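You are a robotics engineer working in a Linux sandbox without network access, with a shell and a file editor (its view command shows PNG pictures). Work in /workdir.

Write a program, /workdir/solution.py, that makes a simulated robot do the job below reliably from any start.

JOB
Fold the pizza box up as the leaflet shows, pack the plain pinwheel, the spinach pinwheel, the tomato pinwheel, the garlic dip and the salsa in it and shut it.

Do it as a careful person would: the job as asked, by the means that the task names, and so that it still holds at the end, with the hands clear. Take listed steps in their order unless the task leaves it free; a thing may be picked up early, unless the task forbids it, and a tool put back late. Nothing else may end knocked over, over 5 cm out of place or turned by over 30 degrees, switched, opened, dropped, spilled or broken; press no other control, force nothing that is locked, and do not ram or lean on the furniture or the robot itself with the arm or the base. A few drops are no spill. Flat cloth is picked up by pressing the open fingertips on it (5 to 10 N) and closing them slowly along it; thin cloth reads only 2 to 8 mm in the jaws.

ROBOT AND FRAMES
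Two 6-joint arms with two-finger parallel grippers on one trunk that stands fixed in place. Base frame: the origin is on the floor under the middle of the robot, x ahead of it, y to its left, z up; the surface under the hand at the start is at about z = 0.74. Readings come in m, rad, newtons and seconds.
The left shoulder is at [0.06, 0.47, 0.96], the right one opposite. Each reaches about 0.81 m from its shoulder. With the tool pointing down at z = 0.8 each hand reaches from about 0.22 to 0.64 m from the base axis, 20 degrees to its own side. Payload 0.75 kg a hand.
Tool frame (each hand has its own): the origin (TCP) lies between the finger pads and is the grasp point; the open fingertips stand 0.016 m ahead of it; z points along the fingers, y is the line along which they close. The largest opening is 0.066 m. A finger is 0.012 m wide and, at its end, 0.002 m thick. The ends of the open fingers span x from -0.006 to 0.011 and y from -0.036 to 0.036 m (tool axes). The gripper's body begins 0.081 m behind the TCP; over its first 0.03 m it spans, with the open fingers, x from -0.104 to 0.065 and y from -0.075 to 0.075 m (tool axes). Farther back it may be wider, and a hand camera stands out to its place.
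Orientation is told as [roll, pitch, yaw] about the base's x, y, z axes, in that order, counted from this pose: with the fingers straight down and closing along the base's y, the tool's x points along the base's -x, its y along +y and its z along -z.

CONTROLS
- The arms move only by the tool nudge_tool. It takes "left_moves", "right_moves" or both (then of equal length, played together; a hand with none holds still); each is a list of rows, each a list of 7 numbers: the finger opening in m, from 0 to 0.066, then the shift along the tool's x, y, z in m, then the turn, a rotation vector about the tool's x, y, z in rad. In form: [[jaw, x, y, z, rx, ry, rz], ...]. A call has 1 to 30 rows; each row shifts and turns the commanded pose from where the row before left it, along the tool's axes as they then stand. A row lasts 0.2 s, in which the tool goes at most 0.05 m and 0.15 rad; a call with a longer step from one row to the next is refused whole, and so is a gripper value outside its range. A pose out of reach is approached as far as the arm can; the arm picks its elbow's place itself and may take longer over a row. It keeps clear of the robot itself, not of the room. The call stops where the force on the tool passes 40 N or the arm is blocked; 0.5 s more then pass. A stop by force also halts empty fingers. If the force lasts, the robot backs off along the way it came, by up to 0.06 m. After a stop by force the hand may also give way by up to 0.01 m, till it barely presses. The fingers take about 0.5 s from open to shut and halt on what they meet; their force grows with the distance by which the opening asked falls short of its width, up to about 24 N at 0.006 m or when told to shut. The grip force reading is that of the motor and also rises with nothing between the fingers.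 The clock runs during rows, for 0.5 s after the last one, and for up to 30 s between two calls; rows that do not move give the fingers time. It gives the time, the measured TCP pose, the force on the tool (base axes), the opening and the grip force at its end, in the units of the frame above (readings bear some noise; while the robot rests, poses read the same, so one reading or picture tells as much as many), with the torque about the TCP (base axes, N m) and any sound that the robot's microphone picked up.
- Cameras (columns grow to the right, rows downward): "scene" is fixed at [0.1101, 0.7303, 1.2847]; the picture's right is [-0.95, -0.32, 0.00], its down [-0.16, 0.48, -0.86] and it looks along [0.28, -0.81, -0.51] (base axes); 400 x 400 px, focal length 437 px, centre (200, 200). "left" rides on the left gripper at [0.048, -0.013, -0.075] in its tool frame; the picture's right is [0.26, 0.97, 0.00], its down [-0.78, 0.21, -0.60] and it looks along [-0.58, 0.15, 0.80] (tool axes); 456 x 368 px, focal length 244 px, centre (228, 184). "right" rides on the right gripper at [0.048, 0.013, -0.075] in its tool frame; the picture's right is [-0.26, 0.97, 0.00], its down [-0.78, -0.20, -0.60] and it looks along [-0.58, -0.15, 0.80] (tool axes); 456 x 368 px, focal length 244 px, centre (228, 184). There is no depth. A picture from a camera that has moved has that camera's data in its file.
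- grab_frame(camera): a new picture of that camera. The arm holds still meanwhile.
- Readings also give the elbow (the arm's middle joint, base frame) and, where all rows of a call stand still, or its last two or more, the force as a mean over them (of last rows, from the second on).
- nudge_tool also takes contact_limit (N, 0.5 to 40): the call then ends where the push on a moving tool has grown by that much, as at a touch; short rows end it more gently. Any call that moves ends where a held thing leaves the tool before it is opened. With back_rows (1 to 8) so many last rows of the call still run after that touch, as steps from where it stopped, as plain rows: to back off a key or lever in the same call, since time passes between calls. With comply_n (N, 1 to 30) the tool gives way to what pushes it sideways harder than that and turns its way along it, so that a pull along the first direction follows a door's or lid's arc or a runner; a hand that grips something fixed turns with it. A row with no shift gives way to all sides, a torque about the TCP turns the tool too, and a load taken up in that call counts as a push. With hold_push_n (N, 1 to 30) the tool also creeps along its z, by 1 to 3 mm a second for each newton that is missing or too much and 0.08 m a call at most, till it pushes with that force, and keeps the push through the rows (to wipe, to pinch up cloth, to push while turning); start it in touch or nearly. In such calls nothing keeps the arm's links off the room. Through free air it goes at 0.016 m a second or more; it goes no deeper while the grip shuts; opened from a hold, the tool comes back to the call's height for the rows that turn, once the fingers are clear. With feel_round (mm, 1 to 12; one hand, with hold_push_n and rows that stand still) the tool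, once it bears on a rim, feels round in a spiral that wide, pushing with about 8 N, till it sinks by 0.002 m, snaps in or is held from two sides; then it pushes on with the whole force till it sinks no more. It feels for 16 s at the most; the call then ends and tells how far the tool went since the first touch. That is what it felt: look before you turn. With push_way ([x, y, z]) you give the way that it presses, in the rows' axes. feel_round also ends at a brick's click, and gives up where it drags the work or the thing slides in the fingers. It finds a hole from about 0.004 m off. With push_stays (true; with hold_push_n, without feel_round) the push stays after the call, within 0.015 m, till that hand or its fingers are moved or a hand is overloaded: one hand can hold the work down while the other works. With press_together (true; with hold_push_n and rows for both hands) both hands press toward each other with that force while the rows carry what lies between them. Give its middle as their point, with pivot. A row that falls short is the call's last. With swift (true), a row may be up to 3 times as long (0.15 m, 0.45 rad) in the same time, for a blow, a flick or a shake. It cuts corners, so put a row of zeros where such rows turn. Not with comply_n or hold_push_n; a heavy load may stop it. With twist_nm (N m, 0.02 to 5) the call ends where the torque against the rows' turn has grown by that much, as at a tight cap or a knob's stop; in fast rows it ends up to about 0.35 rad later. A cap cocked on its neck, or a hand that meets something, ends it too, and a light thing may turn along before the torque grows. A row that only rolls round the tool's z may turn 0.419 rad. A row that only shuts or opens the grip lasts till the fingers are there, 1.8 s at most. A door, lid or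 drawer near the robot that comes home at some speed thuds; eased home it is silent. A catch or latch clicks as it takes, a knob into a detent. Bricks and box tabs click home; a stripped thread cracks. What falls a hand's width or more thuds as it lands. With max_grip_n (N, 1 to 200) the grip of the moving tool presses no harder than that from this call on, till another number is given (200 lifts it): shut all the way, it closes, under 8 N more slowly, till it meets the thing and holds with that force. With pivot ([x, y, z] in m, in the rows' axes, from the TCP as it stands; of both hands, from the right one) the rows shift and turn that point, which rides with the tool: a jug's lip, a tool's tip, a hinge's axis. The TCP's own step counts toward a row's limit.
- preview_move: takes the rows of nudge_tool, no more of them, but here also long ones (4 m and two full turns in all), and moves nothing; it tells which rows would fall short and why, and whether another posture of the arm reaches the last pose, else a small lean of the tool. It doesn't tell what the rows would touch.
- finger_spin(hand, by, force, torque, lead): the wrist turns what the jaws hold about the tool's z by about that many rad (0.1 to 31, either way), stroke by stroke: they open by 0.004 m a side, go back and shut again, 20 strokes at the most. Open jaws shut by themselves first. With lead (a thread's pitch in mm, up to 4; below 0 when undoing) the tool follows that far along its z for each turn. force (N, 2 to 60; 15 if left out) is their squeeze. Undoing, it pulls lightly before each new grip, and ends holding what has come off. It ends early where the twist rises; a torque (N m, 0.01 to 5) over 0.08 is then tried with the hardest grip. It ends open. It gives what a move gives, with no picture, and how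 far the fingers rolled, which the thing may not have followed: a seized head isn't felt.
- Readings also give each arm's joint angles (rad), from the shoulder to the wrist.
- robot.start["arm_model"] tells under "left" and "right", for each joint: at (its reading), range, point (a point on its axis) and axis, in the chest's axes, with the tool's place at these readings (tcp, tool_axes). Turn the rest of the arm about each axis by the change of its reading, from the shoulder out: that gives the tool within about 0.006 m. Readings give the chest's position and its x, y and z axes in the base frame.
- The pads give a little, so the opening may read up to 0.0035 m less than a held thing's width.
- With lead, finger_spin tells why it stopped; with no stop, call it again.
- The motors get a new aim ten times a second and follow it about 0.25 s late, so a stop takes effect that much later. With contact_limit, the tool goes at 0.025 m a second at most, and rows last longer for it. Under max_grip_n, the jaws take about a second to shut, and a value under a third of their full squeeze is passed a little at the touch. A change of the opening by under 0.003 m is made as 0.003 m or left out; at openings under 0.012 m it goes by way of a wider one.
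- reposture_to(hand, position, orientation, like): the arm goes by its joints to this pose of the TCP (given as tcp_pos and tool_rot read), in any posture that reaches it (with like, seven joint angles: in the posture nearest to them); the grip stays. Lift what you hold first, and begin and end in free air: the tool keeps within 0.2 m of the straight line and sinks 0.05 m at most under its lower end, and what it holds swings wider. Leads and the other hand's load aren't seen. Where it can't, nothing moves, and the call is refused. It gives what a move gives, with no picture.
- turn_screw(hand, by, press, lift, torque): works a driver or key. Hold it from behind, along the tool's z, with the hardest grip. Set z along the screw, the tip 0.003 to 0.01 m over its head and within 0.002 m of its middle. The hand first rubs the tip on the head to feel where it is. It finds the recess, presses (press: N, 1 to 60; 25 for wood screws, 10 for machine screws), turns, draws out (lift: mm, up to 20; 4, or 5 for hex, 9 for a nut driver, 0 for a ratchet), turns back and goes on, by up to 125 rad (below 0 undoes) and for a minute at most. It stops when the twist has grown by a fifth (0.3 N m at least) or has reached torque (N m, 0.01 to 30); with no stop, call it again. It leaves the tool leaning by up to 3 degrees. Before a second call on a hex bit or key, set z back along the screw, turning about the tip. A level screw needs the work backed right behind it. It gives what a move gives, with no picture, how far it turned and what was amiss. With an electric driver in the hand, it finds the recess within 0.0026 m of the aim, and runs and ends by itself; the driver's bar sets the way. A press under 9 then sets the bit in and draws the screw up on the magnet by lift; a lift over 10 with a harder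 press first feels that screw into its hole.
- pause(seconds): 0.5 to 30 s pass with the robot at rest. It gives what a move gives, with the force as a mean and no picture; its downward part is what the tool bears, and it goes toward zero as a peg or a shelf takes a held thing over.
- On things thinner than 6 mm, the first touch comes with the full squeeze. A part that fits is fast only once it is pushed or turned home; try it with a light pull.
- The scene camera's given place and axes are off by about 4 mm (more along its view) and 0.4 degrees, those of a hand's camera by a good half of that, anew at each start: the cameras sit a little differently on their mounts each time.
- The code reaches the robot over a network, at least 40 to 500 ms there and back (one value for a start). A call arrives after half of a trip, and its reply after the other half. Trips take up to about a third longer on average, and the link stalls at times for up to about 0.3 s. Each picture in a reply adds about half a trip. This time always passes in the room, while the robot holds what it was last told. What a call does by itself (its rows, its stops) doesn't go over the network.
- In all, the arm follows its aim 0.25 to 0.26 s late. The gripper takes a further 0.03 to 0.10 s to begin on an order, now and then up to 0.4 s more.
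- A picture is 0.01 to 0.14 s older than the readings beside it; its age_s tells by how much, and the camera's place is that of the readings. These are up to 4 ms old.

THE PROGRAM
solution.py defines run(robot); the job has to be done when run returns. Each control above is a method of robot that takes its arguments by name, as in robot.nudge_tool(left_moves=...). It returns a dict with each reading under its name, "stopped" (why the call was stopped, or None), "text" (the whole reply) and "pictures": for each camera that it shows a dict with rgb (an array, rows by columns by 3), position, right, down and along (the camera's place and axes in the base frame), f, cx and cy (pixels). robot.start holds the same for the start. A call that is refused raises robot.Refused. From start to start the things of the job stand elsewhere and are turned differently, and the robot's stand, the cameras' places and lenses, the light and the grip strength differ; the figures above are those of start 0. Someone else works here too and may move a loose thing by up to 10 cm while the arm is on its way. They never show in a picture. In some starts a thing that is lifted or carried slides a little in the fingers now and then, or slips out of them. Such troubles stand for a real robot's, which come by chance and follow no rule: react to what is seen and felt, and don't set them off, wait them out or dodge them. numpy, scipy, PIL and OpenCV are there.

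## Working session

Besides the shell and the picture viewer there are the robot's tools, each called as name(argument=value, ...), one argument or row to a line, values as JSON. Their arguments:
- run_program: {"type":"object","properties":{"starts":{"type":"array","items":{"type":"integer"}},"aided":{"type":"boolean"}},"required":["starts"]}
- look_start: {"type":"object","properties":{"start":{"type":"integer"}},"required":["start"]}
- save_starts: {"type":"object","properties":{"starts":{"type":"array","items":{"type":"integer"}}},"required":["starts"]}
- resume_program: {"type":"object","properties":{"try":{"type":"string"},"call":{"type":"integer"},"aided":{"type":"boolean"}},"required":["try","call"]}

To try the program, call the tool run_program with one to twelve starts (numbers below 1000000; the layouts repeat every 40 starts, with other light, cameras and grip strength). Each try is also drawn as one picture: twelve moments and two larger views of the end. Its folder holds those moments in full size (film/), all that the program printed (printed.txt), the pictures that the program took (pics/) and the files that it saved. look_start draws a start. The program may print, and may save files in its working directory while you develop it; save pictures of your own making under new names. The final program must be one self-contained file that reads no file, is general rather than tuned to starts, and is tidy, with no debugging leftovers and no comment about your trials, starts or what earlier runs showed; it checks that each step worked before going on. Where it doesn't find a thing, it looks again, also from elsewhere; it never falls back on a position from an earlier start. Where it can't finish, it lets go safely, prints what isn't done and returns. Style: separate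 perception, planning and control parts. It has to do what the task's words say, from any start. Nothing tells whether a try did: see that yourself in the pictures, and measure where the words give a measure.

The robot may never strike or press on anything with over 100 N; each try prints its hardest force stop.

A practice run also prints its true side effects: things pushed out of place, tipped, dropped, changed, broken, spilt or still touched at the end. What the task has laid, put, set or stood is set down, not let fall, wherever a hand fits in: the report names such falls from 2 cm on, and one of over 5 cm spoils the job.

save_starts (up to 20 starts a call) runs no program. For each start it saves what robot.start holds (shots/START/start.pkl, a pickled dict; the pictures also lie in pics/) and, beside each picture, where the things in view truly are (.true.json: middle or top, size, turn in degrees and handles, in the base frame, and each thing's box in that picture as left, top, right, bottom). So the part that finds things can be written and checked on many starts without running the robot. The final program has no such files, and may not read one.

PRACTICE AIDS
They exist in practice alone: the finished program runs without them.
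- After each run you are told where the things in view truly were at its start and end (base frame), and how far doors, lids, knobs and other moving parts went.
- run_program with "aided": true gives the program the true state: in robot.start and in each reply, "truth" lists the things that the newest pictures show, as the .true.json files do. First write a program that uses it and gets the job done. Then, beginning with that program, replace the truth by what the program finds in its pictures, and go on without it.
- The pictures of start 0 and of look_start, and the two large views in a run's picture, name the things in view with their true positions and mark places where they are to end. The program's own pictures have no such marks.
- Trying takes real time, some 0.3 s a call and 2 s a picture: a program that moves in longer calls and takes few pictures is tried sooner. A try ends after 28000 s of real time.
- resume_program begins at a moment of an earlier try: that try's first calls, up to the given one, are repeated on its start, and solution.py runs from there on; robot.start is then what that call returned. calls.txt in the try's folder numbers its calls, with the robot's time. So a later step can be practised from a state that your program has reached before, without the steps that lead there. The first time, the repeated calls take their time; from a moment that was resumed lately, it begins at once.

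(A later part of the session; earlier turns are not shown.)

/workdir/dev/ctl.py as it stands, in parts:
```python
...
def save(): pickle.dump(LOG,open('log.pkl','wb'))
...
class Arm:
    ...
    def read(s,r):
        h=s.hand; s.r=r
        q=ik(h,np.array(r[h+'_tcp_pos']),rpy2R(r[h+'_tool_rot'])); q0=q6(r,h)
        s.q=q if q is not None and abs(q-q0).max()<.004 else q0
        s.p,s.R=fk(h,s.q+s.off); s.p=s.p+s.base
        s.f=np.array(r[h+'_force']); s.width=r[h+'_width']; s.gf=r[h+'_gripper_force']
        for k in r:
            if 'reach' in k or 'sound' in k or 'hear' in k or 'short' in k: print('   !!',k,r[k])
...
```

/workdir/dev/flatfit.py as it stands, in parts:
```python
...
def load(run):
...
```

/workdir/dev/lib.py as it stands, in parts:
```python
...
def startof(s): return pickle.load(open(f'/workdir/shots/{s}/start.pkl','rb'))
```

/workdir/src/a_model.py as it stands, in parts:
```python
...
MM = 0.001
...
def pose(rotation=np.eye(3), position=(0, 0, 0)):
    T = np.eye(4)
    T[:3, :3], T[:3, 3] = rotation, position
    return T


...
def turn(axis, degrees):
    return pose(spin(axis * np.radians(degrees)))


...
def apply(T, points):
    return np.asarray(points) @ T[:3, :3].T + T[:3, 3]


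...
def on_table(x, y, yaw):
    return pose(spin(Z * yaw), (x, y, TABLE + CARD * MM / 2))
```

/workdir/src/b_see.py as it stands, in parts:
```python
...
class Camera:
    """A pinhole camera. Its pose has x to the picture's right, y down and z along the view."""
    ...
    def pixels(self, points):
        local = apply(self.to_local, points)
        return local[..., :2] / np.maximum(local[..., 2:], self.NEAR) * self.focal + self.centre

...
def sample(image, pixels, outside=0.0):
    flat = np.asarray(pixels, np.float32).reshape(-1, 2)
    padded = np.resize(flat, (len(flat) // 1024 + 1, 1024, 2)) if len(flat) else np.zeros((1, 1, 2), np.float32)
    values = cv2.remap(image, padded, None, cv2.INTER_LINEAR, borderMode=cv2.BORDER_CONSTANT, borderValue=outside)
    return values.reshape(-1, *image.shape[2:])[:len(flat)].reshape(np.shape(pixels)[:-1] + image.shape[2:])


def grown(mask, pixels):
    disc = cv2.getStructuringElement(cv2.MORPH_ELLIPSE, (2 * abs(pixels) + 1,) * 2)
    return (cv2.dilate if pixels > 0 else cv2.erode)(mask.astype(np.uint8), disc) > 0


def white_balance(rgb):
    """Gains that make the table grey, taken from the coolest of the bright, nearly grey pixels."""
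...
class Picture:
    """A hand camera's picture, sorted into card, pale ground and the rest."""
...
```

```bash
cd /workdir && python3 - <<'E'
import pickle,re
o=pickle.load(open('runs/040_start9/prev.pkl','rb'))
d={}
for h,y,z,roll,t in o:
    m=re.search(r'row (\d): (.*?); short by ([\d.]+) m',t)
    s='--' if not m else ('%3d'%(50+float(m[3])*1e3)+('b' if 'body' in m[2] else 'o' if 'other' in m[2] else 'j' if 'joint' in m[2] else '?') if m[1]=='3' else 'r'+m[1]+m[2][:4])
    d.setdefault((h,y),{}).setdefault(z,[]).append(s)
for k,v in d.items(): print(k[0][0],'%5.2f'%k[1],' | '.join(' '.join('%4s'%x for x in r) for r in v.values()))
print({re.sub(r'[\d.]+','',m) for *_,t in o for m in re.findall(r'row \d: (.*?);',t)})
E
```

```text
r -0.65 207b 171b 207b   -- | 195b 110b 193b   -- |   --  71j   --   -- |   --  75j   --   -- |   --  75j   --   --
r -0.55 227b 241b 269b 240b | 208b 229b 227b 229b | 185b 205b 184b 205b | 140b  98b 131b 115b |   --  67j   --   --
r -0.47 233b 247b r1join 248b | 216b 238b r1join 239b | 182b 217b r1join 217b | 143b 167b r1join 167b |  69?  98b r1join  98b
r -0.38 205b 241b 258b 240b | 195b 229b 202b 229b | 179b 192b 178b 191b | 123b   -- 114b  68j |   --   --   --  68j
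r -0.30 233b 241b 207b 240b | 194b 229b 194b 229b |   --   --   --  72j |   --   --   --  74j |   --   --   --  74j
r -0.20 233b 241b 207b 240b | 194b 229b 194b 229b |   --   --   --  79j |   --   --   --  81j |   --   --   --  81j
r -0.10 234b 241b 207b 240b | 193b 229b 194b 229b |   --   --   --  82j |   --   --   --  87j |   --   --   --  88j
r  0.00 232b 241b 207b 240b | 194b 229b 194b 229b |   --   --   --  92j |   --   --   --  92j |   -- r2the  r2the  r2the 
l  0.10 233b 240b 207b 241b | 194b 229b 194b 229b |   --  82j   --   -- |   --  87j   --   -- |   --  88j   --   --
l  0.30 233b 240b 207b 241b | 194b 229b 194b 229b |   --  72j   --   -- |   --  74j   --   -- |   --  74j   --   --
{'the arm is stretched', "the arm can't take that pose from this posture", "the arm would meet the robot's body", 'joint  at its end ( is at the shoulder)', 'the arm would meet the other arm'}
```

```bash
cd /workdir
cat tmp/leaf.py; python3 -c "
import pickle,numpy as np
np.set_printoptions(precision=3,suppress=True)
print(pickle.load(open('tmp/leaf.pkl','rb')))" | head -30
```

```text
import sys,pickle,json,cv2; sys.path.insert(0,'dev')
from kin import *
from scipy.optimize import least_squares,minimize
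from scipy.ndimage import gaussian_filter
from PIL import Image
def cam(c): return np.array(c['position']),np.array([c['right'],c['down'],c['along']]).T
def proj(P,c):
    o,R=cam(c);D=(P-o)@R; return D[...,:2]/D[...,2:]*c['f']+[c['cx']-.5,c['cy']-.5]
def board(x,a,b,W,H,t):
    return np.array([x[0],x[1],.742])+np.stack([b*H*np.sin(t),a*W,b*H*np.cos(t)],-1)@rz(x[2]).T
S=[pickle.load(open(f'shots/{i}/start.pkl','rb')) for i in range(20)]
c=S[15]['pictures']['scene']
px=np.array([(131,218),(384,186),(468,394),(247,492)])/2-.5
a=np.array([.5,-.5,-.5,.5]);b=np.array([1,1,0,0])
r=least_squares(lambda x:(proj(board(x,a,b,*x[3:]),c)-px).ravel(),[.6,-.2,0,.4,.3,.5]); print(r.x,np.degrees(r.x[5]),r.fun)
W,H,t=r.x[3:]
b,a=np.meshgrid(np.linspace(1,0,100),np.linspace(.5,-.5,136),indexing='ij')
def rect(x,c,im,s=1): return cv2.remap(im,proj(board(x,a[::s,::s],b[::s,::s],W,H,t),c).astype('f4'),None,cv2.INTER_LINEAR)
T=rect(r.x,c,c['rgb']); Image.fromarray(T).resize((816,600),Image.LANCZOS).save('tmp/m2.png')
def ch(rgb,s): rgb=gaussian_filter(rgb.astype('f4'),(s,s,0)); return (rgb[...,0]-rgb[...,2])/(rgb.sum(2)+30)
out=[];im=np.full((1500,2000,3),255,'u1')
for i,s in enumerate(S):
    c2=s['pictures']['scene']; val=(c2['rgb'].max(2)>60).astype('f4')
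    def f(x,C,Tc):
        A=rect(x,c2,C,2);w=rect(x,c2,val,2)>.99
        if w.mean()<.25: return 0
        return -np.corrcoef(A[w],Tc[w])[0,1]*w.mean()**.3
    C=ch(c2['rgb'],2);Tc=rect(r.x,c,ch(c['rgb'],2),2)
    G=[(x,y,z) for x in np.arange(.5,.9,.02) for y in np.arange(-.5,.1,.02) for z in np.radians(range(-30,31,10))]
    sc=[f(g,C,Tc) for g in G]
    best=min((minimize(f,G[k],args=(C,Tc),method='Nelder-Mead',options=dict(initial_simplex=G[k]+np.r_[np.zeros((1,3)),np.diag([.01,.01,.1])])) for k in np.argsort(sc)[:6]),key=lambda r:r.fun)
    TT={}
    for cc in ['scene','right','left']:
        for th in json.load(open(f'shots/{i}/pics/000_{cc}.true.json'))['things']: TT[th['name']]=th
    TT.setdefault('black serving tray',dict(centre=[.9,.3,0],yaw=0,size=[.01,.01]))
    bx=TT['pizza box'];x=best.x; out.append((x,TT))
    print(i,'%.2f'%best.fun,np.round(x[:2],3),round(np.degrees(x[2])),'box',bx['centre'][:2],bx['yaw']%360-180,'tray',TT['black serving tray']['centre'][:2],TT['black serving tray']['yaw'])
    o=np.array([i%5*400,i//5*375]); M=lambda P:(o+np.c_[(.45-P[:,1])*320,(1.0-P[:,0])*375]).astype('i4')
    HALF=np.array([(92,206),(95,156),(143,156),(143,-154),(93,-155),(130,-201),(130,-322),(92,-337),(75,-383)])/1e3
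    P=np.r_[HALF,HALF[::-1]*[-1,1]]@rz(np.radians(bx['yaw']+180))[:2,:2].T+bx['centre'][:2]
    cv2.fillPoly(im,[M(P)],(200,160,110))
    tr=TT['black serving tray'];P=np.array([(1,1),(1,-1),(-1,-1),(-1,1)])*tr['size'][:2]/2@rz(np.radians(tr['yaw']))[:2,:2].T+tr['centre'][:2]
    cv2.fillPoly(im,[M(P)],(30,30,30)); cv2.fillPoly(im,[M(board(x,np.array([.5,-.5,-.5,.5]),np.array([1,1,0,0]),W,H,t))],(150,150,255))
    cv2.polylines(im,[M(np.array([(.16,.45),(.16,-.78)]))],0,(0,0,0)); cv2.circle(im,tuple(int(v) for v in M(np.array([(.06,-.47)]))[0]),5,(255,0,0),-1)
    for n in ['plain pinwheel','spinach pinwheel','tomato pinwheel','garlic dip','salsa']:
        if n in TT: cv2.circle(im,tuple(int(v) for v in M(np.array([TT[n]['centre']]))[0]),8,(255,200,0),-1)
    cv2.putText(im,str(i),tuple(int(v) for v in o+[5,25]),0,.8,(0,0,255),2)
pickle.dump(out,open('tmp/leaf.pkl','wb')); Image.fromarray(im).save('tmp/m.png')
[(array([ 0.603, -0.205, -0.169]), {'pizza box': {'name': 'pizza box', 'centre': [0.331, -0.102, 0.741], 'size': [0.193, 0.203, 0.003], 'yaw': -175.0, 'tilt': 0, 'foot_top_z': [0.74, 0.743]}, 'plain pinwheel': {'name': 'plain pinwheel', 'centre': [0.568, 0.243, 0.754], 'size': [0.05, 0.05, 0.02], 'yaw': -93.0, 'tilt': 0, 'foot_top_z': [0.744, 0.764], 'box': [125, 153, 141, 177]}, 'pizza box inside': {'name': 'pizza box inside', 'top': [0.331, -0.103, 0.743], 'size': [0.166, 0.166], 'yaw': -175.0}, 'spinach pinwheel': {'name': 'spinach pinwheel', 'centre': [0.483, 0.247, 0.754], 'size': [0.05, 0.05, 0.02], 'yaw': -23.0, 'tilt': 0, 'foot_top_z': [0.744, 0.764], 'box': [114, 100, 149, 124]}, 'tomato pinwheel': {'name': 'tomato pinwheel', 'centre': [0.399, 0.252, 0.754], 'size': [0.05, 0.05, 0.02], 'yaw': 47.0, 'tilt': 0, 'foot_top_z': [0.744, 0.764], 'box': [118, 40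, 159, 81]}, 'garlic dip': {'name': 'garlic dip', 'centre': [0.524, 0.163, 0.754], 'size': [0.049, 0.049, 0.02], 'yaw': 87.0, 'tilt': 0, 'foot_top_z': [0.744, 0.764]}, 'salsa': {'name': 'salsa', 'centre': [0.434, 0.168, 0.754], 'size': [0.049, 0.049, 0.02], 'yaw': 87.0, 'tilt': 0, 'foot_top_z': [0.744, 0.764], 'box': [51, 50, 95, 90]}, 'pizza box front wall': {'name': 'pizza box front wall', 'centre': [0.321, 0.024, 0.741], 'moves': 'turns', 'axis': [1.0, 0.08, 0.0], 'pivot': [0.323, 0.0, 0.741], 'now': -0.0, 'shut_open': [90.0, 0.0]}, 'pizza box right side': {'name': 'pizza box right side', 'centre': [0.211, -0.111, 0.741], 'moves': 'turns', 'axis': [-0.08, 1.0, 0.0], 'pivot': [0.235, -0.109, 0.741], 'now': 0.0, 'shut_open': [90.0, 0.0]}, 'pizza box right front ear': {'name': 'pizza box right front ear', 'centre': [0.2, 0.016, 0.741], 'handles': [[0.203, 0.039, 0.741]], 'moves': 'turns', 'axis': [1.0, 0.08, 0.0], 'pivot': [0.202, -0.014, 0.741], 'now': -0.0, 'shut_open': [90.0, 0.0]}, 'pizza box wall top': {'name': 'pizza box wall top', 'centre': [0.319, 0.052, 0.741], 'moves': 'turns', 'axis': [1.0, 0.08, 0.0], 'pivot': [0.319, 0.048, 0.741], 'now': -0.0, 'shut_open': [90.0, 0.0]}, 'pizza box inner wall': {'name': 'pizza box inner wall', 'centre': [0.317, 0.079, 0.741], 'handles': [[0.316, 0.095, 0.741]], 'moves': 'turns', 'axis': [1.0, 0.08, 0.0], 'pivot': [0.319, 0.055, 0.741], 'now': 0.0, 'shut_open': [90.0, 0.0], 'box': [0, 0, 31, 32]}, 'pizza box left side': {'name': 'pizza box left side', 'centre': [0.452, -0.092, 0.741], 'moves': 'turns', 'axis': [0.08, -1.0, 0.0], 'pivot': [0.427, -0.094, 0.741], 'now': 0.0, 'shut_open': [90.0, 0.0]}, 'pizza box left front ear': {'name': 'pizza box left front ear', 'centre': [0.442, 0.035, 0.741], 'handles': [[0.43, 0.057, 0.741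]], 'moves': 'turns', 'axis': [1.0, 0.08, 0.0], 'pivot': [0.445, 0.006, 0.741], 'now': -0.0, 'shut_open': [90.0, 0.0]}, 'pizza box back wall': {'name': 'pizza box back wall', 'centre': [0.341, -0.228, 0.741], 'moves': 'turns', 'axis': [-1.0, -0.08, 0.0], 'pivot': [0.339, -0.203, 0.741], 'now': -0.0, 'shut_open': [90.0, 0.0]}, 'pizza box right back ear': {'name': 'pizza box right back ear', 'centre': [0.221, -0.237, 0.741], 'handles': [[0.227, -0.257, 0.741]], 'moves': 'turns', 'axis': [-1.0, -0.08, 0.0], 'pivot': [0.218, -0.209, 0.741], 'now': 0.0, 'shut_open': [90.0, 0.0]}, 'black serving tray': {'centre': [0.9, 0.3, 0], 'yaw': 0, 'size': [0.01, 0.01]}}), (array([ 0.588, -0.105, -0.09 ]), {'pizza box': {'name': 'pizza box', 'centre': [0.378, -0.132, 0.741], 'size': [0.193, 0.203, 0.003], 'yaw': 179.0, 'tilt': 0, 'foot_top_z': [0.74, 0.743]}, 'plain pinwheel': {'name': 'plain pinwheel', 'centre': [0.497, 0.265, 0.754], 'size': [0.05, 0.05, 0.02], 'yaw': -84.0, 'tilt': 0, 'foot_top_z': [0.744, 0.764], 'box': [158, 106, 195, 144]}, 'pizza box inside': {'name': 'pizza box inside', 'top': [0.378, -0.134, 0.743], 'size': [0.166, 0.166], 'yaw': 179.0}, 'spinach pinwheel': {'name': 'spinach pinwheel', 'centre': [0.413, 0.257, 0.754], 'size': [0.05, 0.05, 0.02], 'yaw': -14.0, 'tilt': 0, 'foot_top_z': [0.744, 0.764], 'box': [159, 37, 202, 84]}, 'tomato pinwheel': {'name': 'tomato pinwheel', 'centre': [0.328, 0.249, 0.754], 'size': [0.05, 0.05, 0.02], 'yaw': 56.0, 'tilt': 0, 'foot_top_z': [0.744, 0.764]}, 'garlic dip': {'name': 'garlic dip', 'centre': [0.466, 0.18, 0.754], 'size': [0.049, 0.049, 0.02], 'yaw': 96.0, 'tilt': 0, 'foot_top_z': [0.744, 0.764], 'box': [93, 66, 136, 107]}, 'salsa': {'name': 'salsa', 'centre': [0.376, 0.171, 0.754], 'size': [0.049, 0.049, 0.02], 'yaw': 96.0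, 'tilt': 0, 'foot_top_z': [0.744, 0.764], 'box': [82, 0, 133, 29]}, 'pizza box front wall': {'name': 'pizza box front wall', 'centre': [0.381, -0.006, 0.741], 'moves': 'turns', 'axis': [1.0, -0.02, 0.0], 'pivot': [0.38, -0.03, 0.741], 'now': -0.0, 'shut_open': [90.0, 0.0]}, 'pizza box wall top': {'name': 'pizza box wall top', 'centre': [0.381, 0.022, 0.741], 'moves': 'turns', 'axis': [1.0, -0.02, 0.0], 'pivot': [0.381, 0.019, 0.741], 'now': -0.0, 'shut_open': [90.0, 0.0]}, 'pizza box inner wall': {'name': 'pizza box inner wall', 'centre': [0.382, 0.05, 0.741], 'handles': [[0.382, 0.066, 0.741]], 'moves': 'turns', 'axis': [1.0, -0.02, 0.0], 'pivot': [0.381, 0.025, 0.741], 'now': 0.0, 'shut_open': [90.0, 0.0], 'box': [0, 0, 37, 65]}, 'pizza box right front ear': {'name': 'pizza box right front ear', 'centre': [0.26, -0.002, 0.741], 'handles': [[0.264, 0.021, 0.741]], 'moves': 'turns', 'axis': [1.0, -0.02, 0.0], 'pivot': [0.258, -0.031, 0.741], 'now': -0.0, 'shut_open': [90.0, 0.0]}, 'pizza box right side': {'name': 'pizza box right side', 'centre': [0.257, -0.129, 0.741], 'moves': 'turns', 'axis': [0.02, 1.0, 0.0], 'pivot': [0.281, -0.13, 0.741], 'now': 0.0, 'shut_open': [90.0, 0.0]}, 'pizza box left front ear': {'name': 'pizza box left front ear', 'centre': [0.502, -0.007, 0.741], 'handles': [[0.492, 0.016, 0.741]], 'moves': 'turns', 'axis': [1.0, -0.02, 0.0], 'pivot': [0.502, -0.036, 0.741], 'now': -0.0, 'shut_open': [90.0, 0.0], 'box': [0, 60, 6, 87]}, 'small orange t-shirt': {'name': 'small orange t-shirt', 'centre': [0.422, 0.468, 0.772], 'corners': [[0.322, 0.503, 0.742], [0.493, 0.369, 0.743], [0.523, 0.418, 0.744], [0.374, 0.586, 0.748]], 'top_z': 0.851, 'own_corners': [[0.501, 0.473, 0.741], [0.429, 0.465, 0.741], [0.372, 0.567, 0.741], [0.477, 0.392, 0.741]], 'lies_open':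 0.2, 'neck': [0.338, 0.491, 0.745], 'box': [247, 38, 435, 174]}, 'black serving tray': {'name': 'black serving tray', 'centre': [0.417, 0.216, 0.746], 'size': [0.17, 0.27, 0.012], 'yaw': 96.0, 'tilt': 0, 'foot_top_z': [0.74, 0.752], 'box': [71, 0, 225, 159]}, 'pizza box left side': {'name': 'pizza box left side', 'centre': [0.499, -0.135, 0.741], 'moves': 'turns', 'axis': [-0.02, -1.0, 0.0], 'pivot': [0.474, -0.134, 0.741], 'now': 0.0, 'shut_open': [90.0, 0.0]}}), (array([ 0.621, -0.225,  0.204]), {'pizza box': {'name': 'pizza box', 'centre': [0.357, -0.082, 0.741], 'size': [0.193, 0.203, 0.003], 'yaw': -173.0, 'tilt': 0, 'foot_top_z': [0.74, 0.743]}, 'plain pinwheel': {'name': 'plain pinwheel', 'centre': [0.402, 0.22, 0.754], 'size': [0.05, 0.05, 0.02], 'yaw': 67.0, 'tilt': 0, 'foot_top_z': [0.744, 0.764], 'box': [131, 55, 174, 100]}, 'pizza box inside': {'name': 'pizza box inside', 'top': [0.358, -0.084, 0.743], 'size': [0.166, 0.166], 'yaw': -173.0}, 'spinach pinwheel': {'name': 'spinach pinwheel', 'centre': [0.48, 0.187, 0.754], 'size': [0.05, 0.05, 0.02], 'yaw': 137.0, 'tilt': 0, 'foot_top_z': [0.744, 0.764], 'box': [136, 122, 149, 149]}, 'tomato pinwheel': {'name': 'tomato pinwheel', 'centre': [0.559, 0.154, 0.754], 'size': [0.05, 0.05, 0.02], 'yaw': -153.0, 'tilt': 0, 'foot_top_z': [0.744, 0.764], 'box': [115, 167, 128, 188]}, 'garlic dip': {'name': 'garlic dip', 'centre': [0.47, 0.28, 0.754], 'size': [0.049, 0.049, 0.02], 'yaw': -113.0, 'tilt': 0, 'foot_top_z': [0.744, 0.764], 'box': [177, 117, 212, 153]}, 'salsa': {'name': 'salsa', 'centre': [0.553, 0.246, 0.754], 'size': [0.049, 0.049, 0.02], 'yaw': -113.0, 'tilt': 0, 'foot_top_z': [0.744, 0.764], 'box': [152, 163, 183, 193]}, 'pizza box front wall': {'name': 'pizza box front wall', 'centre': [0.342, 0.043, 0.741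], 'moves': 'turns', 'axis': [0.99, 0.12, 0.0], 'pivot': [0.345, 0.019, 0.741], 'now': -0.0, 'shut_open': [90.0, 0.0], 'box': [0, 0, 45, 83]}, 'pizza box right side': {'name': 'pizza box right side', 'centre': [0.237, -0.097, 0.741], 'moves': 'turns', 'axis': [-0.12, 0.99, 0.0], 'pivot': [0.262, -0.094, 0.741], 'now': 0.0, 'shut_open': [90.0, 0.0]}, 'pizza box wall top': {'name': 'pizza box wall top', 'centre': [0.339, 0.071, 0.741], 'moves': 'turns', 'axis': [0.99, 0.12, 0.0], 'pivot': [0.339, 0.067, 0.741], 'now': -0.0, 'shut_open': [90.0, 0.0], 'box': [14, 0, 48, 80]}, 'pizza box left side': {'name': 'pizza box left side', 'centre': [0.478, -0.068, 0.741], 'moves': 'turns', 'axis': [0.12, -0.99, 0.0], 'pivot': [0.453, -0.071, 0.741], 'now': 0.0, 'shut_open': [90.0, 0.0], 'box': [0, 80, 16, 115]}, 'small orange t-shirt': {'name': 'small orange t-shirt', 'centre': [0.422, 0.468, 0.772], 'corners': [[0.323, 0.503, 0.742], [0.493, 0.369, 0.743], [0.523, 0.417, 0.744], [0.375, 0.586, 0.748]], 'top_z': 0.851, 'own_corners': [[0.501, 0.473, 0.741], [0.429, 0.465, 0.741], [0.373, 0.567, 0.741], [0.477, 0.391, 0.741]], 'lies_open': 0.2, 'neck': [0.338, 0.491, 0.745], 'box': [250, 51, 419, 177]}, 'pizza box inner wall': {'name': 'pizza box inner wall', 'centre': [0.336, 0.098, 0.741], 'handles': [[0.334, 0.114, 0.741]], 'moves': 'turns', 'axis': [0.99, 0.12, 0.0], 'pivot': [0.339, 0.074, 0.741], 'now': 0.0, 'shut_open': [90.0, 0.0], 'box': [20, 0, 86, 80]}, 'black serving tray': {'name': 'black serving tray', 'centre': [0.496, 0.225, 0.746], 'size': [0.17, 0.27, 0.012], 'yaw': -113.0, 'tilt': 0, 'foot_top_z': [0.74, 0.752], 'box': [100, 20, 252, 218]}, 'pizza box back wall': {'name': 'pizza box back wall', 'centre': [0.372, -0.208, 0.741], 'moves': 'turns', 'axis': [-0.99, -0.12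, 0.0], 'pivot': [0.37, -0.183, 0.741], 'now': -0.0, 'shut_open': [90.0, 0.0]}, 'pizza box left front ear': {'name': 'pizza box left front ear', 'centre': [0.462, 0.059, 0.741], 'handles': [[0.45, 0.08, 0.741]], 'moves': 'turns', 'axis': [0.99, 0.12, 0.0], 'pivot': [0.467, 0.03, 0.741], 'now': -0.0, 'shut_open': [90.0, 0.0], 'box': [1, 82, 60, 115]}}), (array([ 0.568, -0.255,  0.188]), {'pizza box': {'name': 'pizza box', 'centre': [0.381, -0.163, 0.741], 'size': [0.193, 0.203, 0.003], 'yaw': -169.0, 'tilt': 0, 'foot_top_z': [0.74, 0.743], 'box': [0, 30, 28, 87]}, 'plain pinwheel': {'name': 'plain pinwheel', 'centre': [0.525, 0.194, 0.754], 'size': [0.05, 0.05, 0.02], 'yaw': -84.0, 'tilt': 0, 'foot_top_z': [0.744, 0.764], 'box': [201, 153, 237, 189]}, 'pizza box inside': {'name': 'pizza box inside', 'top': [0.382, -0.165, 0.743], 'size': [0.166, 0.166], 'yaw': -169.0}, 'spinach pinwheel': {'name': 'spinach pinwheel', 'centre': [0.44, 0.184, 0.754], 'size': [0.05, 0.05, 0.02], 'yaw': -14.0, 'tilt': 0, 'foot_top_z': [0.744, 0.764], 'box': [203, 91, 245, 136]}, 'tomato pinwheel': {'name': 'tomato pinwheel', 'centre': [0.356, 0.175, 0.754], 'size': [0.05, 0.05, 0.02], 'yaw': 56.0, 'tilt': 0, 'foot_top_z': [0.744, 0.764], 'box': [206, 1, 257, 61]}, 'garlic dip': {'name': 'garlic dip', 'centre': [0.494, 0.108, 0.754], 'size': [0.049, 0.049, 0.02], 'yaw': 96.0, 'tilt': 0, 'foot_top_z': [0.744, 0.764], 'box': [141, 123, 177, 162]}, 'salsa': {'name': 'salsa', 'centre': [0.404, 0.098, 0.754], 'size': [0.049, 0.049, 0.02], 'yaw': 96.0, < truncated 42165 characters >, 'moves': 'turns', 'axis': [1.0, 0.08, 0.0], 'pivot': [0.383, -0.029, 0.741], 'now': 0.0, 'shut_open': [90.0, 0.0], 'box': [63, 0, 114, 114]}, 'pizza box left front ear': {'name': 'pizza box left front ear', 'centre': [0.506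, -0.048, 0.741], 'handles': [[0.495, -0.026, 0.741]], 'moves': 'turns', 'axis': [1.0, 0.08, 0.0], 'pivot': [0.51, -0.077, 0.741], 'now': -0.0, 'shut_open': [90.0, 0.0], 'box': [44, 112, 70, 117]}, 'pizza box right back ear': {'name': 'pizza box right back ear', 'centre': [0.287, -0.321, 0.741], 'handles': [[0.293, -0.342, 0.741]], 'moves': 'turns', 'axis': [-1.0, -0.08, 0.0], 'pivot': [0.284, -0.294, 0.741], 'now': 0.0, 'shut_open': [90.0, 0.0]}, 'pizza box left side': {'name': 'pizza box left side', 'centre': [0.517, -0.175, 0.741], 'moves': 'turns', 'axis': [0.08, -1.0, 0.0], 'pivot': [0.493, -0.177, 0.741], 'now': 0.0, 'shut_open': [90.0, 0.0], 'box': [0, 104, 45, 121]}, 'black serving tray': {'name': 'black serving tray', 'centre': [0.543, 0.175, 0.746], 'size': [0.17, 0.27, 0.012], 'yaw': 103.0, 'tilt': 0, 'foot_top_z': [0.74, 0.752], 'box': [136, 101, 240, 222]}}), (array([ 0.558, -0.175, -0.032]), {'pizza box': {'name': 'pizza box', 'centre': [0.352, -0.083, 0.741], 'size': [0.193, 0.203, 0.003], 'yaw': -179.0, 'tilt': 0, 'foot_top_z': [0.74, 0.743], 'box': [0, 21, 12, 60]}, 'plain pinwheel': {'name': 'plain pinwheel', 'centre': [0.496, 0.286, 0.754], 'size': [0.05, 0.05, 0.02], 'yaw': -86.0, 'tilt': 0, 'foot_top_z': [0.744, 0.764], 'box': [163, 118, 195, 149]}, 'pizza box inside': {'name': 'pizza box inside', 'top': [0.352, -0.084, 0.743], 'size': [0.166, 0.166], 'yaw': -179.0}, 'spinach pinwheel': {'name': 'spinach pinwheel', 'centre': [0.411, 0.281, 0.754], 'size': [0.05, 0.05, 0.02], 'yaw': -16.0, 'tilt': 0, 'foot_top_z': [0.744, 0.764], 'box': [165, 63, 200, 101]}, 'tomato pinwheel': {'name': 'tomato pinwheel', 'centre': [0.327, 0.276, 0.754], 'size': [0.05, 0.05, 0.02], 'yaw': 54.0, 'tilt': 0, 'foot_top_z': [0.744, 0.764], 'box': [166, 0, 207, 37]}, 'garlic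 dip': {'name': 'garlic dip', 'centre': [0.461, 0.202, 0.754], 'size': [0.049, 0.049, 0.02], 'yaw': 94.0, 'tilt': 0, 'foot_top_z': [0.744, 0.764], 'box': [110, 85, 145, 119]}, 'salsa': {'name': 'salsa', 'centre': [0.372, 0.196, 0.754], 'size': [0.049, 0.049, 0.02], 'yaw': 94.0, 'tilt': 0, 'foot_top_z': [0.744, 0.764], 'box': [103, 15, 144, 58]}, 'pizza box right side': {'name': 'pizza box right side', 'centre': [0.23, -0.086, 0.741], 'moves': 'turns', 'axis': [-0.03, 1.0, 0.0], 'pivot': [0.255, -0.085, 0.741], 'now': 0.0, 'shut_open': [90.0, 0.0]}, 'pizza box front wall': {'name': 'pizza box front wall', 'centre': [0.348, 0.044, 0.741], 'moves': 'turns', 'axis': [1.0, 0.03, 0.0], 'pivot': [0.349, 0.019, 0.741], 'now': -0.0, 'shut_open': [90.0, 0.0], 'box': [0, 0, 47, 68]}, 'small orange t-shirt': {'name': 'small orange t-shirt', 'centre': [0.372, 0.518, 0.772], 'corners': [[0.272, 0.553, 0.742], [0.442, 0.419, 0.743], [0.473, 0.468, 0.744], [0.324, 0.636, 0.748]], 'top_z': 0.851, 'own_corners': [[0.451, 0.523, 0.741], [0.379, 0.515, 0.741], [0.322, 0.617, 0.741], [0.427, 0.441, 0.741]], 'lies_open': 0.2, 'neck': [0.288, 0.541, 0.745], 'box': [263, 23, 435, 153]}, 'pizza box wall top': {'name': 'pizza box wall top', 'centre': [0.348, 0.071, 0.741], 'moves': 'turns', 'axis': [1.0, 0.03, 0.0], 'pivot': [0.348, 0.068, 0.741], 'now': -0.0, 'shut_open': [90.0, 0.0], 'box': [31, 0, 49, 66]}, 'black serving tray': {'name': 'black serving tray', 'centre': [0.414, 0.24, 0.746], 'size': [0.17, 0.27, 0.012], 'yaw': 94.0, 'tilt': 0, 'foot_top_z': [0.74, 0.752], 'box': [90, 0, 223, 161]}, 'pizza box inner wall': {'name': 'pizza box inner wall', 'centre': [0.347, 0.099, 0.741], 'handles': [[0.347, 0.115, 0.741]], 'moves': 'turns', 'axis': [1.0, 0.03, 0.0], 'pivot': [0.348, 0.075, 0.741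], 'now': 0.0, 'shut_open': [90.0, 0.0], 'box': [36, 0, 81, 71]}, 'pizza box right back ear': {'name': 'pizza box right back ear', 'centre': [0.234, -0.211, 0.741], 'handles': [[0.238, -0.232, 0.741]], 'moves': 'turns', 'axis': [-1.0, -0.03, 0.0], 'pivot': [0.232, -0.184, 0.741], 'now': 0.0, 'shut_open': [90.0, 0.0]}, 'pizza box back wall': {'name': 'pizza box back wall', 'centre': [0.355, -0.209, 0.741], 'moves': 'turns', 'axis': [-1.0, -0.03, 0.0], 'pivot': [0.354, -0.184, 0.741], 'now': -0.0, 'shut_open': [90.0, 0.0]}, 'pizza box left side': {'name': 'pizza box left side', 'centre': [0.473, -0.08, 0.741], 'moves': 'turns', 'axis': [0.03, -1.0, 0.0], 'pivot': [0.448, -0.08, 0.741], 'now': 0.0, 'shut_open': [90.0, 0.0], 'box': [0, 57, 20, 91]}}), (array([ 0.614, -0.074,  0.327]), {'pizza box': {'name': 'pizza box', 'centre': [0.364, -0.06, 0.741], 'size': [0.193, 0.203, 0.003], 'yaw': 157.0, 'tilt': 0, 'foot_top_z': [0.74, 0.743]}, 'plain pinwheel': {'name': 'plain pinwheel', 'centre': [0.493, 0.354, 0.754], 'size': [0.05, 0.05, 0.02], 'yaw': -87.0, 'tilt': 0, 'foot_top_z': [0.744, 0.764], 'box': [165, 79, 203, 119]}, 'pizza box inside': {'name': 'pizza box inside', 'top': [0.364, -0.062, 0.743], 'size': [0.166, 0.166], 'yaw': 157.0}, 'spinach pinwheel': {'name': 'spinach pinwheel', 'centre': [0.408, 0.349, 0.754], 'size': [0.05, 0.05, 0.02], 'yaw': -17.0, 'tilt': 0, 'foot_top_z': [0.744, 0.764], 'box': [171, 4, 214, 54]}, 'tomato pinwheel': {'name': 'tomato pinwheel', 'centre': [0.324, 0.345, 0.754], 'size': [0.05, 0.05, 0.02], 'yaw': 53.0, 'tilt': 0, 'foot_top_z': [0.744, 0.764]}, 'garlic dip': {'name': 'garlic dip', 'centre': [0.458, 0.27, 0.754], 'size': [0.049, 0.049, 0.02], 'yaw': 93.0, 'tilt': 0, 'foot_top_z': [0.744, 0.764], 'box': [102, 31, 145, 76]}, 'salsa':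 {'name': 'salsa', 'centre': [0.368, 0.265, 0.754], 'size': [0.049, 0.049, 0.02], 'yaw': 93.0, 'tilt': 0, 'foot_top_z': [0.744, 0.764]}, 'pizza box right side': {'name': 'pizza box right side', 'centre': [0.253, -0.012, 0.741], 'moves': 'turns', 'axis': [0.4, 0.92, 0.0], 'pivot': [0.276, -0.022, 0.741], 'now': 0.0, 'shut_open': [90.0, 0.0]}, 'pizza box right front ear': {'name': 'pizza box right front ear', 'centre': [0.304, 0.105, 0.741], 'handles': [[0.317, 0.124, 0.741]], 'moves': 'turns', 'axis': [0.92, -0.4, 0.0], 'pivot': [0.291, 0.078, 0.741], 'now': -0.0, 'shut_open': [90.0, 0.0]}, 'pizza box front wall': {'name': 'pizza box front wall', 'centre': [0.414, 0.056, 0.741], 'moves': 'turns', 'axis': [0.92, -0.4, 0.0], 'pivot': [0.405, 0.033, 0.741], 'now': -0.0, 'shut_open': [90.0, 0.0]}, 'pizza box right back ear': {'name': 'pizza box right back ear', 'centre': [0.203, -0.128, 0.741], 'handles': [[0.199, -0.149, 0.741]], 'moves': 'turns', 'axis': [-0.92, 0.4, 0.0], 'pivot': [0.214, -0.102, 0.741], 'now': 0.0, 'shut_open': [90.0, 0.0]}, 'pizza box wall top': {'name': 'pizza box wall top', 'centre': [0.425, 0.082, 0.741], 'moves': 'turns', 'axis': [0.92, -0.4, 0.0], 'pivot': [0.424, 0.078, 0.741], 'now': -0.0, 'shut_open': [90.0, 0.0]}, 'pizza box inner wall': {'name': 'pizza box inner wall', 'centre': [0.436, 0.107, 0.741], 'handles': [[0.443, 0.122, 0.741]], 'moves': 'turns', 'axis': [0.92, -0.4, 0.0], 'pivot': [0.427, 0.085, 0.741], 'now': 0.0, 'shut_open': [90.0, 0.0], 'box': [0, 0, 17, 68]}, 'pizza box back wall': {'name': 'pizza box back wall', 'centre': [0.314, -0.176, 0.741], 'moves': 'turns', 'axis': [-0.92, 0.4, 0.0], 'pivot': [0.324, -0.153, 0.741], 'now': -0.0, 'shut_open': [90.0, 0.0]}, 'small orange t-shirt': {'name': 'small orange t-shirt', 'centre': [0.372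, 0.518, 0.772], 'corners': [[0.272, 0.553, 0.742], [0.442, 0.419, 0.743], [0.473, 0.468, 0.744], [0.324, 0.636, 0.748]], 'top_z': 0.851, 'own_corners': [[0.451, 0.523, 0.741], [0.379, 0.515, 0.741], [0.322, 0.617, 0.741], [0.427, 0.441, 0.741]], 'lies_open': 0.2, 'neck': [0.288, 0.541, 0.745], 'box': [240, 0, 451, 118]}, 'pizza box left side': {'name': 'pizza box left side', 'centre': [0.476, -0.108, 0.741], 'moves': 'turns', 'axis': [-0.4, -0.92, 0.0], 'pivot': [0.453, -0.098, 0.741], 'now': 0.0, 'shut_open': [90.0, 0.0]}, 'black serving tray': {'centre': [0.9, 0.3, 0], 'yaw': 0, 'size': [0.01, 0.01]}}), (array([ 0.653, -0.174, -0.059]), {'pizza box': {'name': 'pizza box', 'centre': [0.433, -0.258, 0.741], 'size': [0.193, 0.203, 0.003], 'yaw': 179.0, 'tilt': 0, 'foot_top_z': [0.74, 0.743]}, 'plain pinwheel': {'name': 'plain pinwheel', 'centre': [0.314, 0.059, 0.754], 'size': [0.05, 0.05, 0.02], 'yaw': 82.0, 'tilt': 0, 'foot_top_z': [0.744, 0.764], 'box': [107, 0, 155, 42]}, 'pizza box inside': {'name': 'pizza box inside', 'top': [0.433, -0.259, 0.743], 'size': [0.166, 0.166], 'yaw': 179.0}, 'spinach pinwheel': {'name': 'spinach pinwheel', 'centre': [0.399, 0.048, 0.754], 'size': [0.05, 0.05, 0.02], 'yaw': 152.0, 'tilt': 0, 'foot_top_z': [0.744, 0.764], 'box': [102, 66, 144, 107]}, 'tomato pinwheel': {'name': 'tomato pinwheel', 'centre': [0.483, 0.037, 0.754], 'size': [0.05, 0.05, 0.02], 'yaw': -138.0, 'tilt': 0, 'foot_top_z': [0.744, 0.764]}, 'garlic dip': {'name': 'garlic dip', 'centre': [0.365, 0.135, 0.754], 'size': [0.049, 0.049, 0.02], 'yaw': -98.0, 'tilt': 0, 'foot_top_z': [0.744, 0.764], 'box': [172, 55, 210, 96]}, 'salsa': {'name': 'salsa', 'centre': [0.454, 0.123, 0.754], 'size': [0.049, 0.049, 0.02], 'yaw': -98.0, 'tilt': 0, 'foot_top_z': [0.744, 0.764], 'box':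 [159, 117, 192, 151]}, 'black serving tray': {'name': 'black serving tray', 'centre': [0.404, 0.089, 0.746], 'size': [0.17, 0.27, 0.012], 'yaw': -98.0, 'tilt': 0, 'foot_top_z': [0.74, 0.752], 'box': [89, 0, 243, 181]}, 'pizza box right front ear': {'name': 'pizza box right front ear', 'centre': [0.315, -0.128, 0.741], 'handles': [[0.32, -0.105, 0.741]], 'moves': 'turns', 'axis': [1.0, -0.02, 0.0], 'pivot': [0.314, -0.157, 0.741], 'now': -0.0, 'shut_open': [90.0, 0.0]}, 'small orange t-shirt': {'name': 'small orange t-shirt', 'centre': [0.422, 0.368, 0.772], 'corners': [[0.323, 0.403, 0.742], [0.493, 0.269, 0.743], [0.523, 0.317, 0.744], [0.375, 0.486, 0.748]], 'top_z': 0.851, 'own_corners': [[0.501, 0.373, 0.741], [0.429, 0.365, 0.741], [0.373, 0.467, 0.741], [0.477, 0.291, 0.741]], 'lies_open': 0.2, 'neck': [0.338, 0.391, 0.745], 'box': [257, 80, 405, 189]}, 'pizza box right side': {'name': 'pizza box right side', 'centre': [0.312, -0.255, 0.741], 'moves': 'turns', 'axis': [0.02, 1.0, 0.0], 'pivot': [0.337, -0.256, 0.741], 'now': 0.0, 'shut_open': [90.0, 0.0]}, 'pizza box front wall': {'name': 'pizza box front wall', 'centre': [0.436, -0.131, 0.741], 'moves': 'turns', 'axis': [1.0, -0.02, 0.0], 'pivot': [0.435, -0.156, 0.741], 'now': -0.0, 'shut_open': [90.0, 0.0], 'box': [0, 62, 15, 113]}, 'pizza box wall top': {'name': 'pizza box wall top', 'centre': [0.436, -0.104, 0.741], 'moves': 'turns', 'axis': [1.0, -0.02, 0.0], 'pivot': [0.436, -0.107, 0.741], 'now': -0.0, 'shut_open': [90.0, 0.0], 'box': [0, 41, 20, 112]}, 'pizza box inner wall': {'name': 'pizza box inner wall', 'centre': [0.437, -0.076, 0.741], 'handles': [[0.437, -0.06, 0.741]], 'moves': 'turns', 'axis': [1.0, -0.02, 0.0], 'pivot': [0.437, -0.1, 0.741], 'now': 0.0, 'shut_open': [90.0, 0.0], 'box': [0, 11, 55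, 112]}, 'pizza box right back ear': {'name': 'pizza box right back ear', 'centre': [0.31, -0.381, 0.741], 'handles': [[0.314, -0.402, 0.741]], 'moves': 'turns', 'axis': [-1.0, 0.02, 0.0], 'pivot': [0.31, -0.353, 0.741], 'now': 0.0, 'shut_open': [90.0, 0.0]}, 'pizza box left front ear': {'name': 'pizza box left front ear', 'centre': [0.557, -0.133, 0.741], 'handles': [[0.547, -0.11, 0.741]], 'moves': 'turns', 'axis': [1.0, -0.02, 0.0], 'pivot': [0.557, -0.162, 0.741], 'now': -0.0, 'shut_open': [90.0, 0.0]}}), (array([ 0.655, -0.25 ,  0.204]), {'pizza box': {'name': 'pizza box', 'centre': [0.352, -0.148, 0.741], 'size': [0.193, 0.203, 0.003], 'yaw': 169.0, 'tilt': 0, 'foot_top_z': [0.74, 0.743]}, 'plain pinwheel': {'name': 'plain pinwheel', 'centre': [0.298, 0.127, 0.754], 'size': [0.05, 0.05, 0.02], 'yaw': 83.0, 'tilt': 0, 'foot_top_z': [0.744, 0.764]}, 'pizza box inside': {'name': 'pizza box inside', 'top': [0.352, -0.15, 0.743], 'size': [0.166, 0.166], 'yaw': 169.0}, 'spinach pinwheel': {'name': 'spinach pinwheel', 'centre': [0.383, 0.116, 0.754], 'size': [0.05, 0.05, 0.02], 'yaw': 153.0, 'tilt': 0, 'foot_top_z': [0.744, 0.764], 'box': [100, 17, 144, 63]}, 'tomato pinwheel': {'name': 'tomato pinwheel', 'centre': [0.467, 0.105, 0.754], 'size': [0.05, 0.05, 0.02], 'yaw': -137.0, 'tilt': 0, 'foot_top_z': [0.744, 0.764], 'box': [94, 82, 133, 112]}, 'garlic dip': {'name': 'garlic dip', 'centre': [0.349, 0.203, 0.754], 'size': [0.049, 0.049, 0.02], 'yaw': -97.0, 'tilt': 0, 'foot_top_z': [0.744, 0.764], 'box': [174, 8, 214, 55]}, 'salsa': {'name': 'salsa', 'centre': [0.438, 0.192, 0.754], 'size': [0.049, 0.049, 0.02], 'yaw': -97.0, 'tilt': 0, 'foot_top_z': [0.744, 0.764], 'box': [157, 79, 192, 116]}, 'black serving tray': {'name': 'black serving tray', 'centre': [0.388, 0.157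, 0.746], 'size': [0.17, 0.27, 0.012], 'yaw': -97.0, 'tilt': 0, 'foot_top_z': [0.74, 0.752], 'box': [82, 0, 243, 151]}, 'pizza box right side': {'name': 'pizza box right side', 'centre': [0.233, -0.124, 0.741], 'moves': 'turns', 'axis': [0.2, 0.98, 0.0], 'pivot': [0.257, -0.129, 0.741], 'now': 0.0, 'shut_open': [90.0, 0.0]}, 'small orange t-shirt': {'name': 'small orange t-shirt', 'centre': [0.422, 0.418, 0.772], 'corners': [[0.323, 0.453, 0.742], [0.493, 0.319, 0.743], [0.523, 0.367, 0.744], [0.375, 0.536, 0.748]], 'top_z': 0.851, 'own_corners': [[0.501, 0.423, 0.741], [0.429, 0.415, 0.741], [0.373, 0.517, 0.741], [0.477, 0.341, 0.741]], 'lies_open': 0.2, 'neck': [0.338, 0.441, 0.745], 'box': [244, 61, 395, 174]}, 'pizza box right front ear': {'name': 'pizza box right front ear', 'centre': [0.259, 0.001, 0.741], 'handles': [[0.267, 0.022, 0.741]], 'moves': 'turns', 'axis': [0.98, -0.2, 0.0], 'pivot': [0.252, -0.028, 0.741], 'now': -0.0, 'shut_open': [90.0, 0.0]}, 'pizza box front wall': {'name': 'pizza box front wall', 'centre': [0.377, -0.024, 0.741], 'moves': 'turns', 'axis': [0.98, -0.2, 0.0], 'pivot': [0.372, -0.048, 0.741], 'now': -0.0, 'shut_open': [90.0, 0.0], 'box': [0, 0, 27, 84]}, 'pizza box wall top': {'name': 'pizza box wall top', 'centre': [0.382, 0.003, 0.741], 'moves': 'turns', 'axis': [0.98, -0.2, 0.0], 'pivot': [0.382, 0.0, 0.741], 'now': -0.0, 'shut_open': [90.0, 0.0], 'box': [26, 0, 33, 83]}, 'pizza box inner wall': {'name': 'pizza box inner wall', 'centre': [0.388, 0.03, 0.741], 'handles': [[0.391, 0.046, 0.741]], 'moves': 'turns', 'axis': [0.98, -0.2, 0.0], 'pivot': [0.383, 0.006, 0.741], 'now': 0.0, 'shut_open': [90.0, 0.0], 'box': [31, 0, 81, 96]}, 'pizza box right back ear': {'name': 'pizza box right back ear', 'centre': [0.208, -0.247, 0.741], 'handles':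 [[0.208, -0.269, 0.741]], 'moves': 'turns', 'axis': [-0.98, 0.2, 0.0], 'pivot': [0.213, -0.22, 0.741], 'now': 0.0, 'shut_open': [90.0, 0.0]}, 'pizza box back wall': {'name': 'pizza box back wall', 'centre': [0.327, -0.272, 0.741], 'moves': 'turns', 'axis': [-0.98, 0.2, 0.0], 'pivot': [0.332, -0.248, 0.741], 'now': -0.0, 'shut_open': [90.0, 0.0]}})]
```

```bash
cd /workdir
cat > tmp/t3.py <<'E'
exec(open('/workdir/dev/lib.py').read())
LP=[x for x,_ in pickle.load(open('tmp/leaf.pkl','rb'))]
b,a=np.meshgrid(np.arange(320,-20,-1.),np.arange(230,-230,-1.),indexing='ij')
ims=[]
for s,c in((15,'scene'),(18,'right')):
    p=startof(s)['pictures'][c]; cam=Camera(pose(np.array([p['right'],p['down'],p['along']]).T,p['position']),(p['f'],np.array([p['cx'],p['cy']])-.5,p['rgb'].shape[:2]))
    F=on_table(*LP[s])@turn(Y,28.6); px=cam.pixels(apply(F,np.stack([0*a,a,b],-1)*MM))
    im=sample(p['rgb'],px); P=Picture(p['rgb'],white_balance(p['rgb']),np.zeros(p['rgb'].shape[:2],bool)); m=sample(P.card.astype('f4'),px)>.5
    m=grown(grown(m,3),-3)
    n,l,st,ce=cv2.connectedComponentsWithStats(m.astype('u1'))
    if c=='scene': print([(int(230-x),int(320-y),int(t[2]),int(t[3])) for (x,y),t in zip(ce[1:],st[1:]) if t[4]>150])
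    im[m&~grown(m,-1)]=(255,0,0); ims.append(im)
Image.fromarray(np.hstack(ims)).save('tmp/m.png')
E
python3 tmp/t3.py
```

```text
[(50, 228, 72, 39), (-49, 228, 73, 39), (-148, 228, 74, 37), (149, 218, 86, 49), (149, 140, 77, 48), (50, 140, 76, 40), (-52, 139, 76, 43), (-156, 133, 33, 33), (19, 51, 96, 68), (145, 53, 86, 59), (-129, 46, 76, 69)]
```

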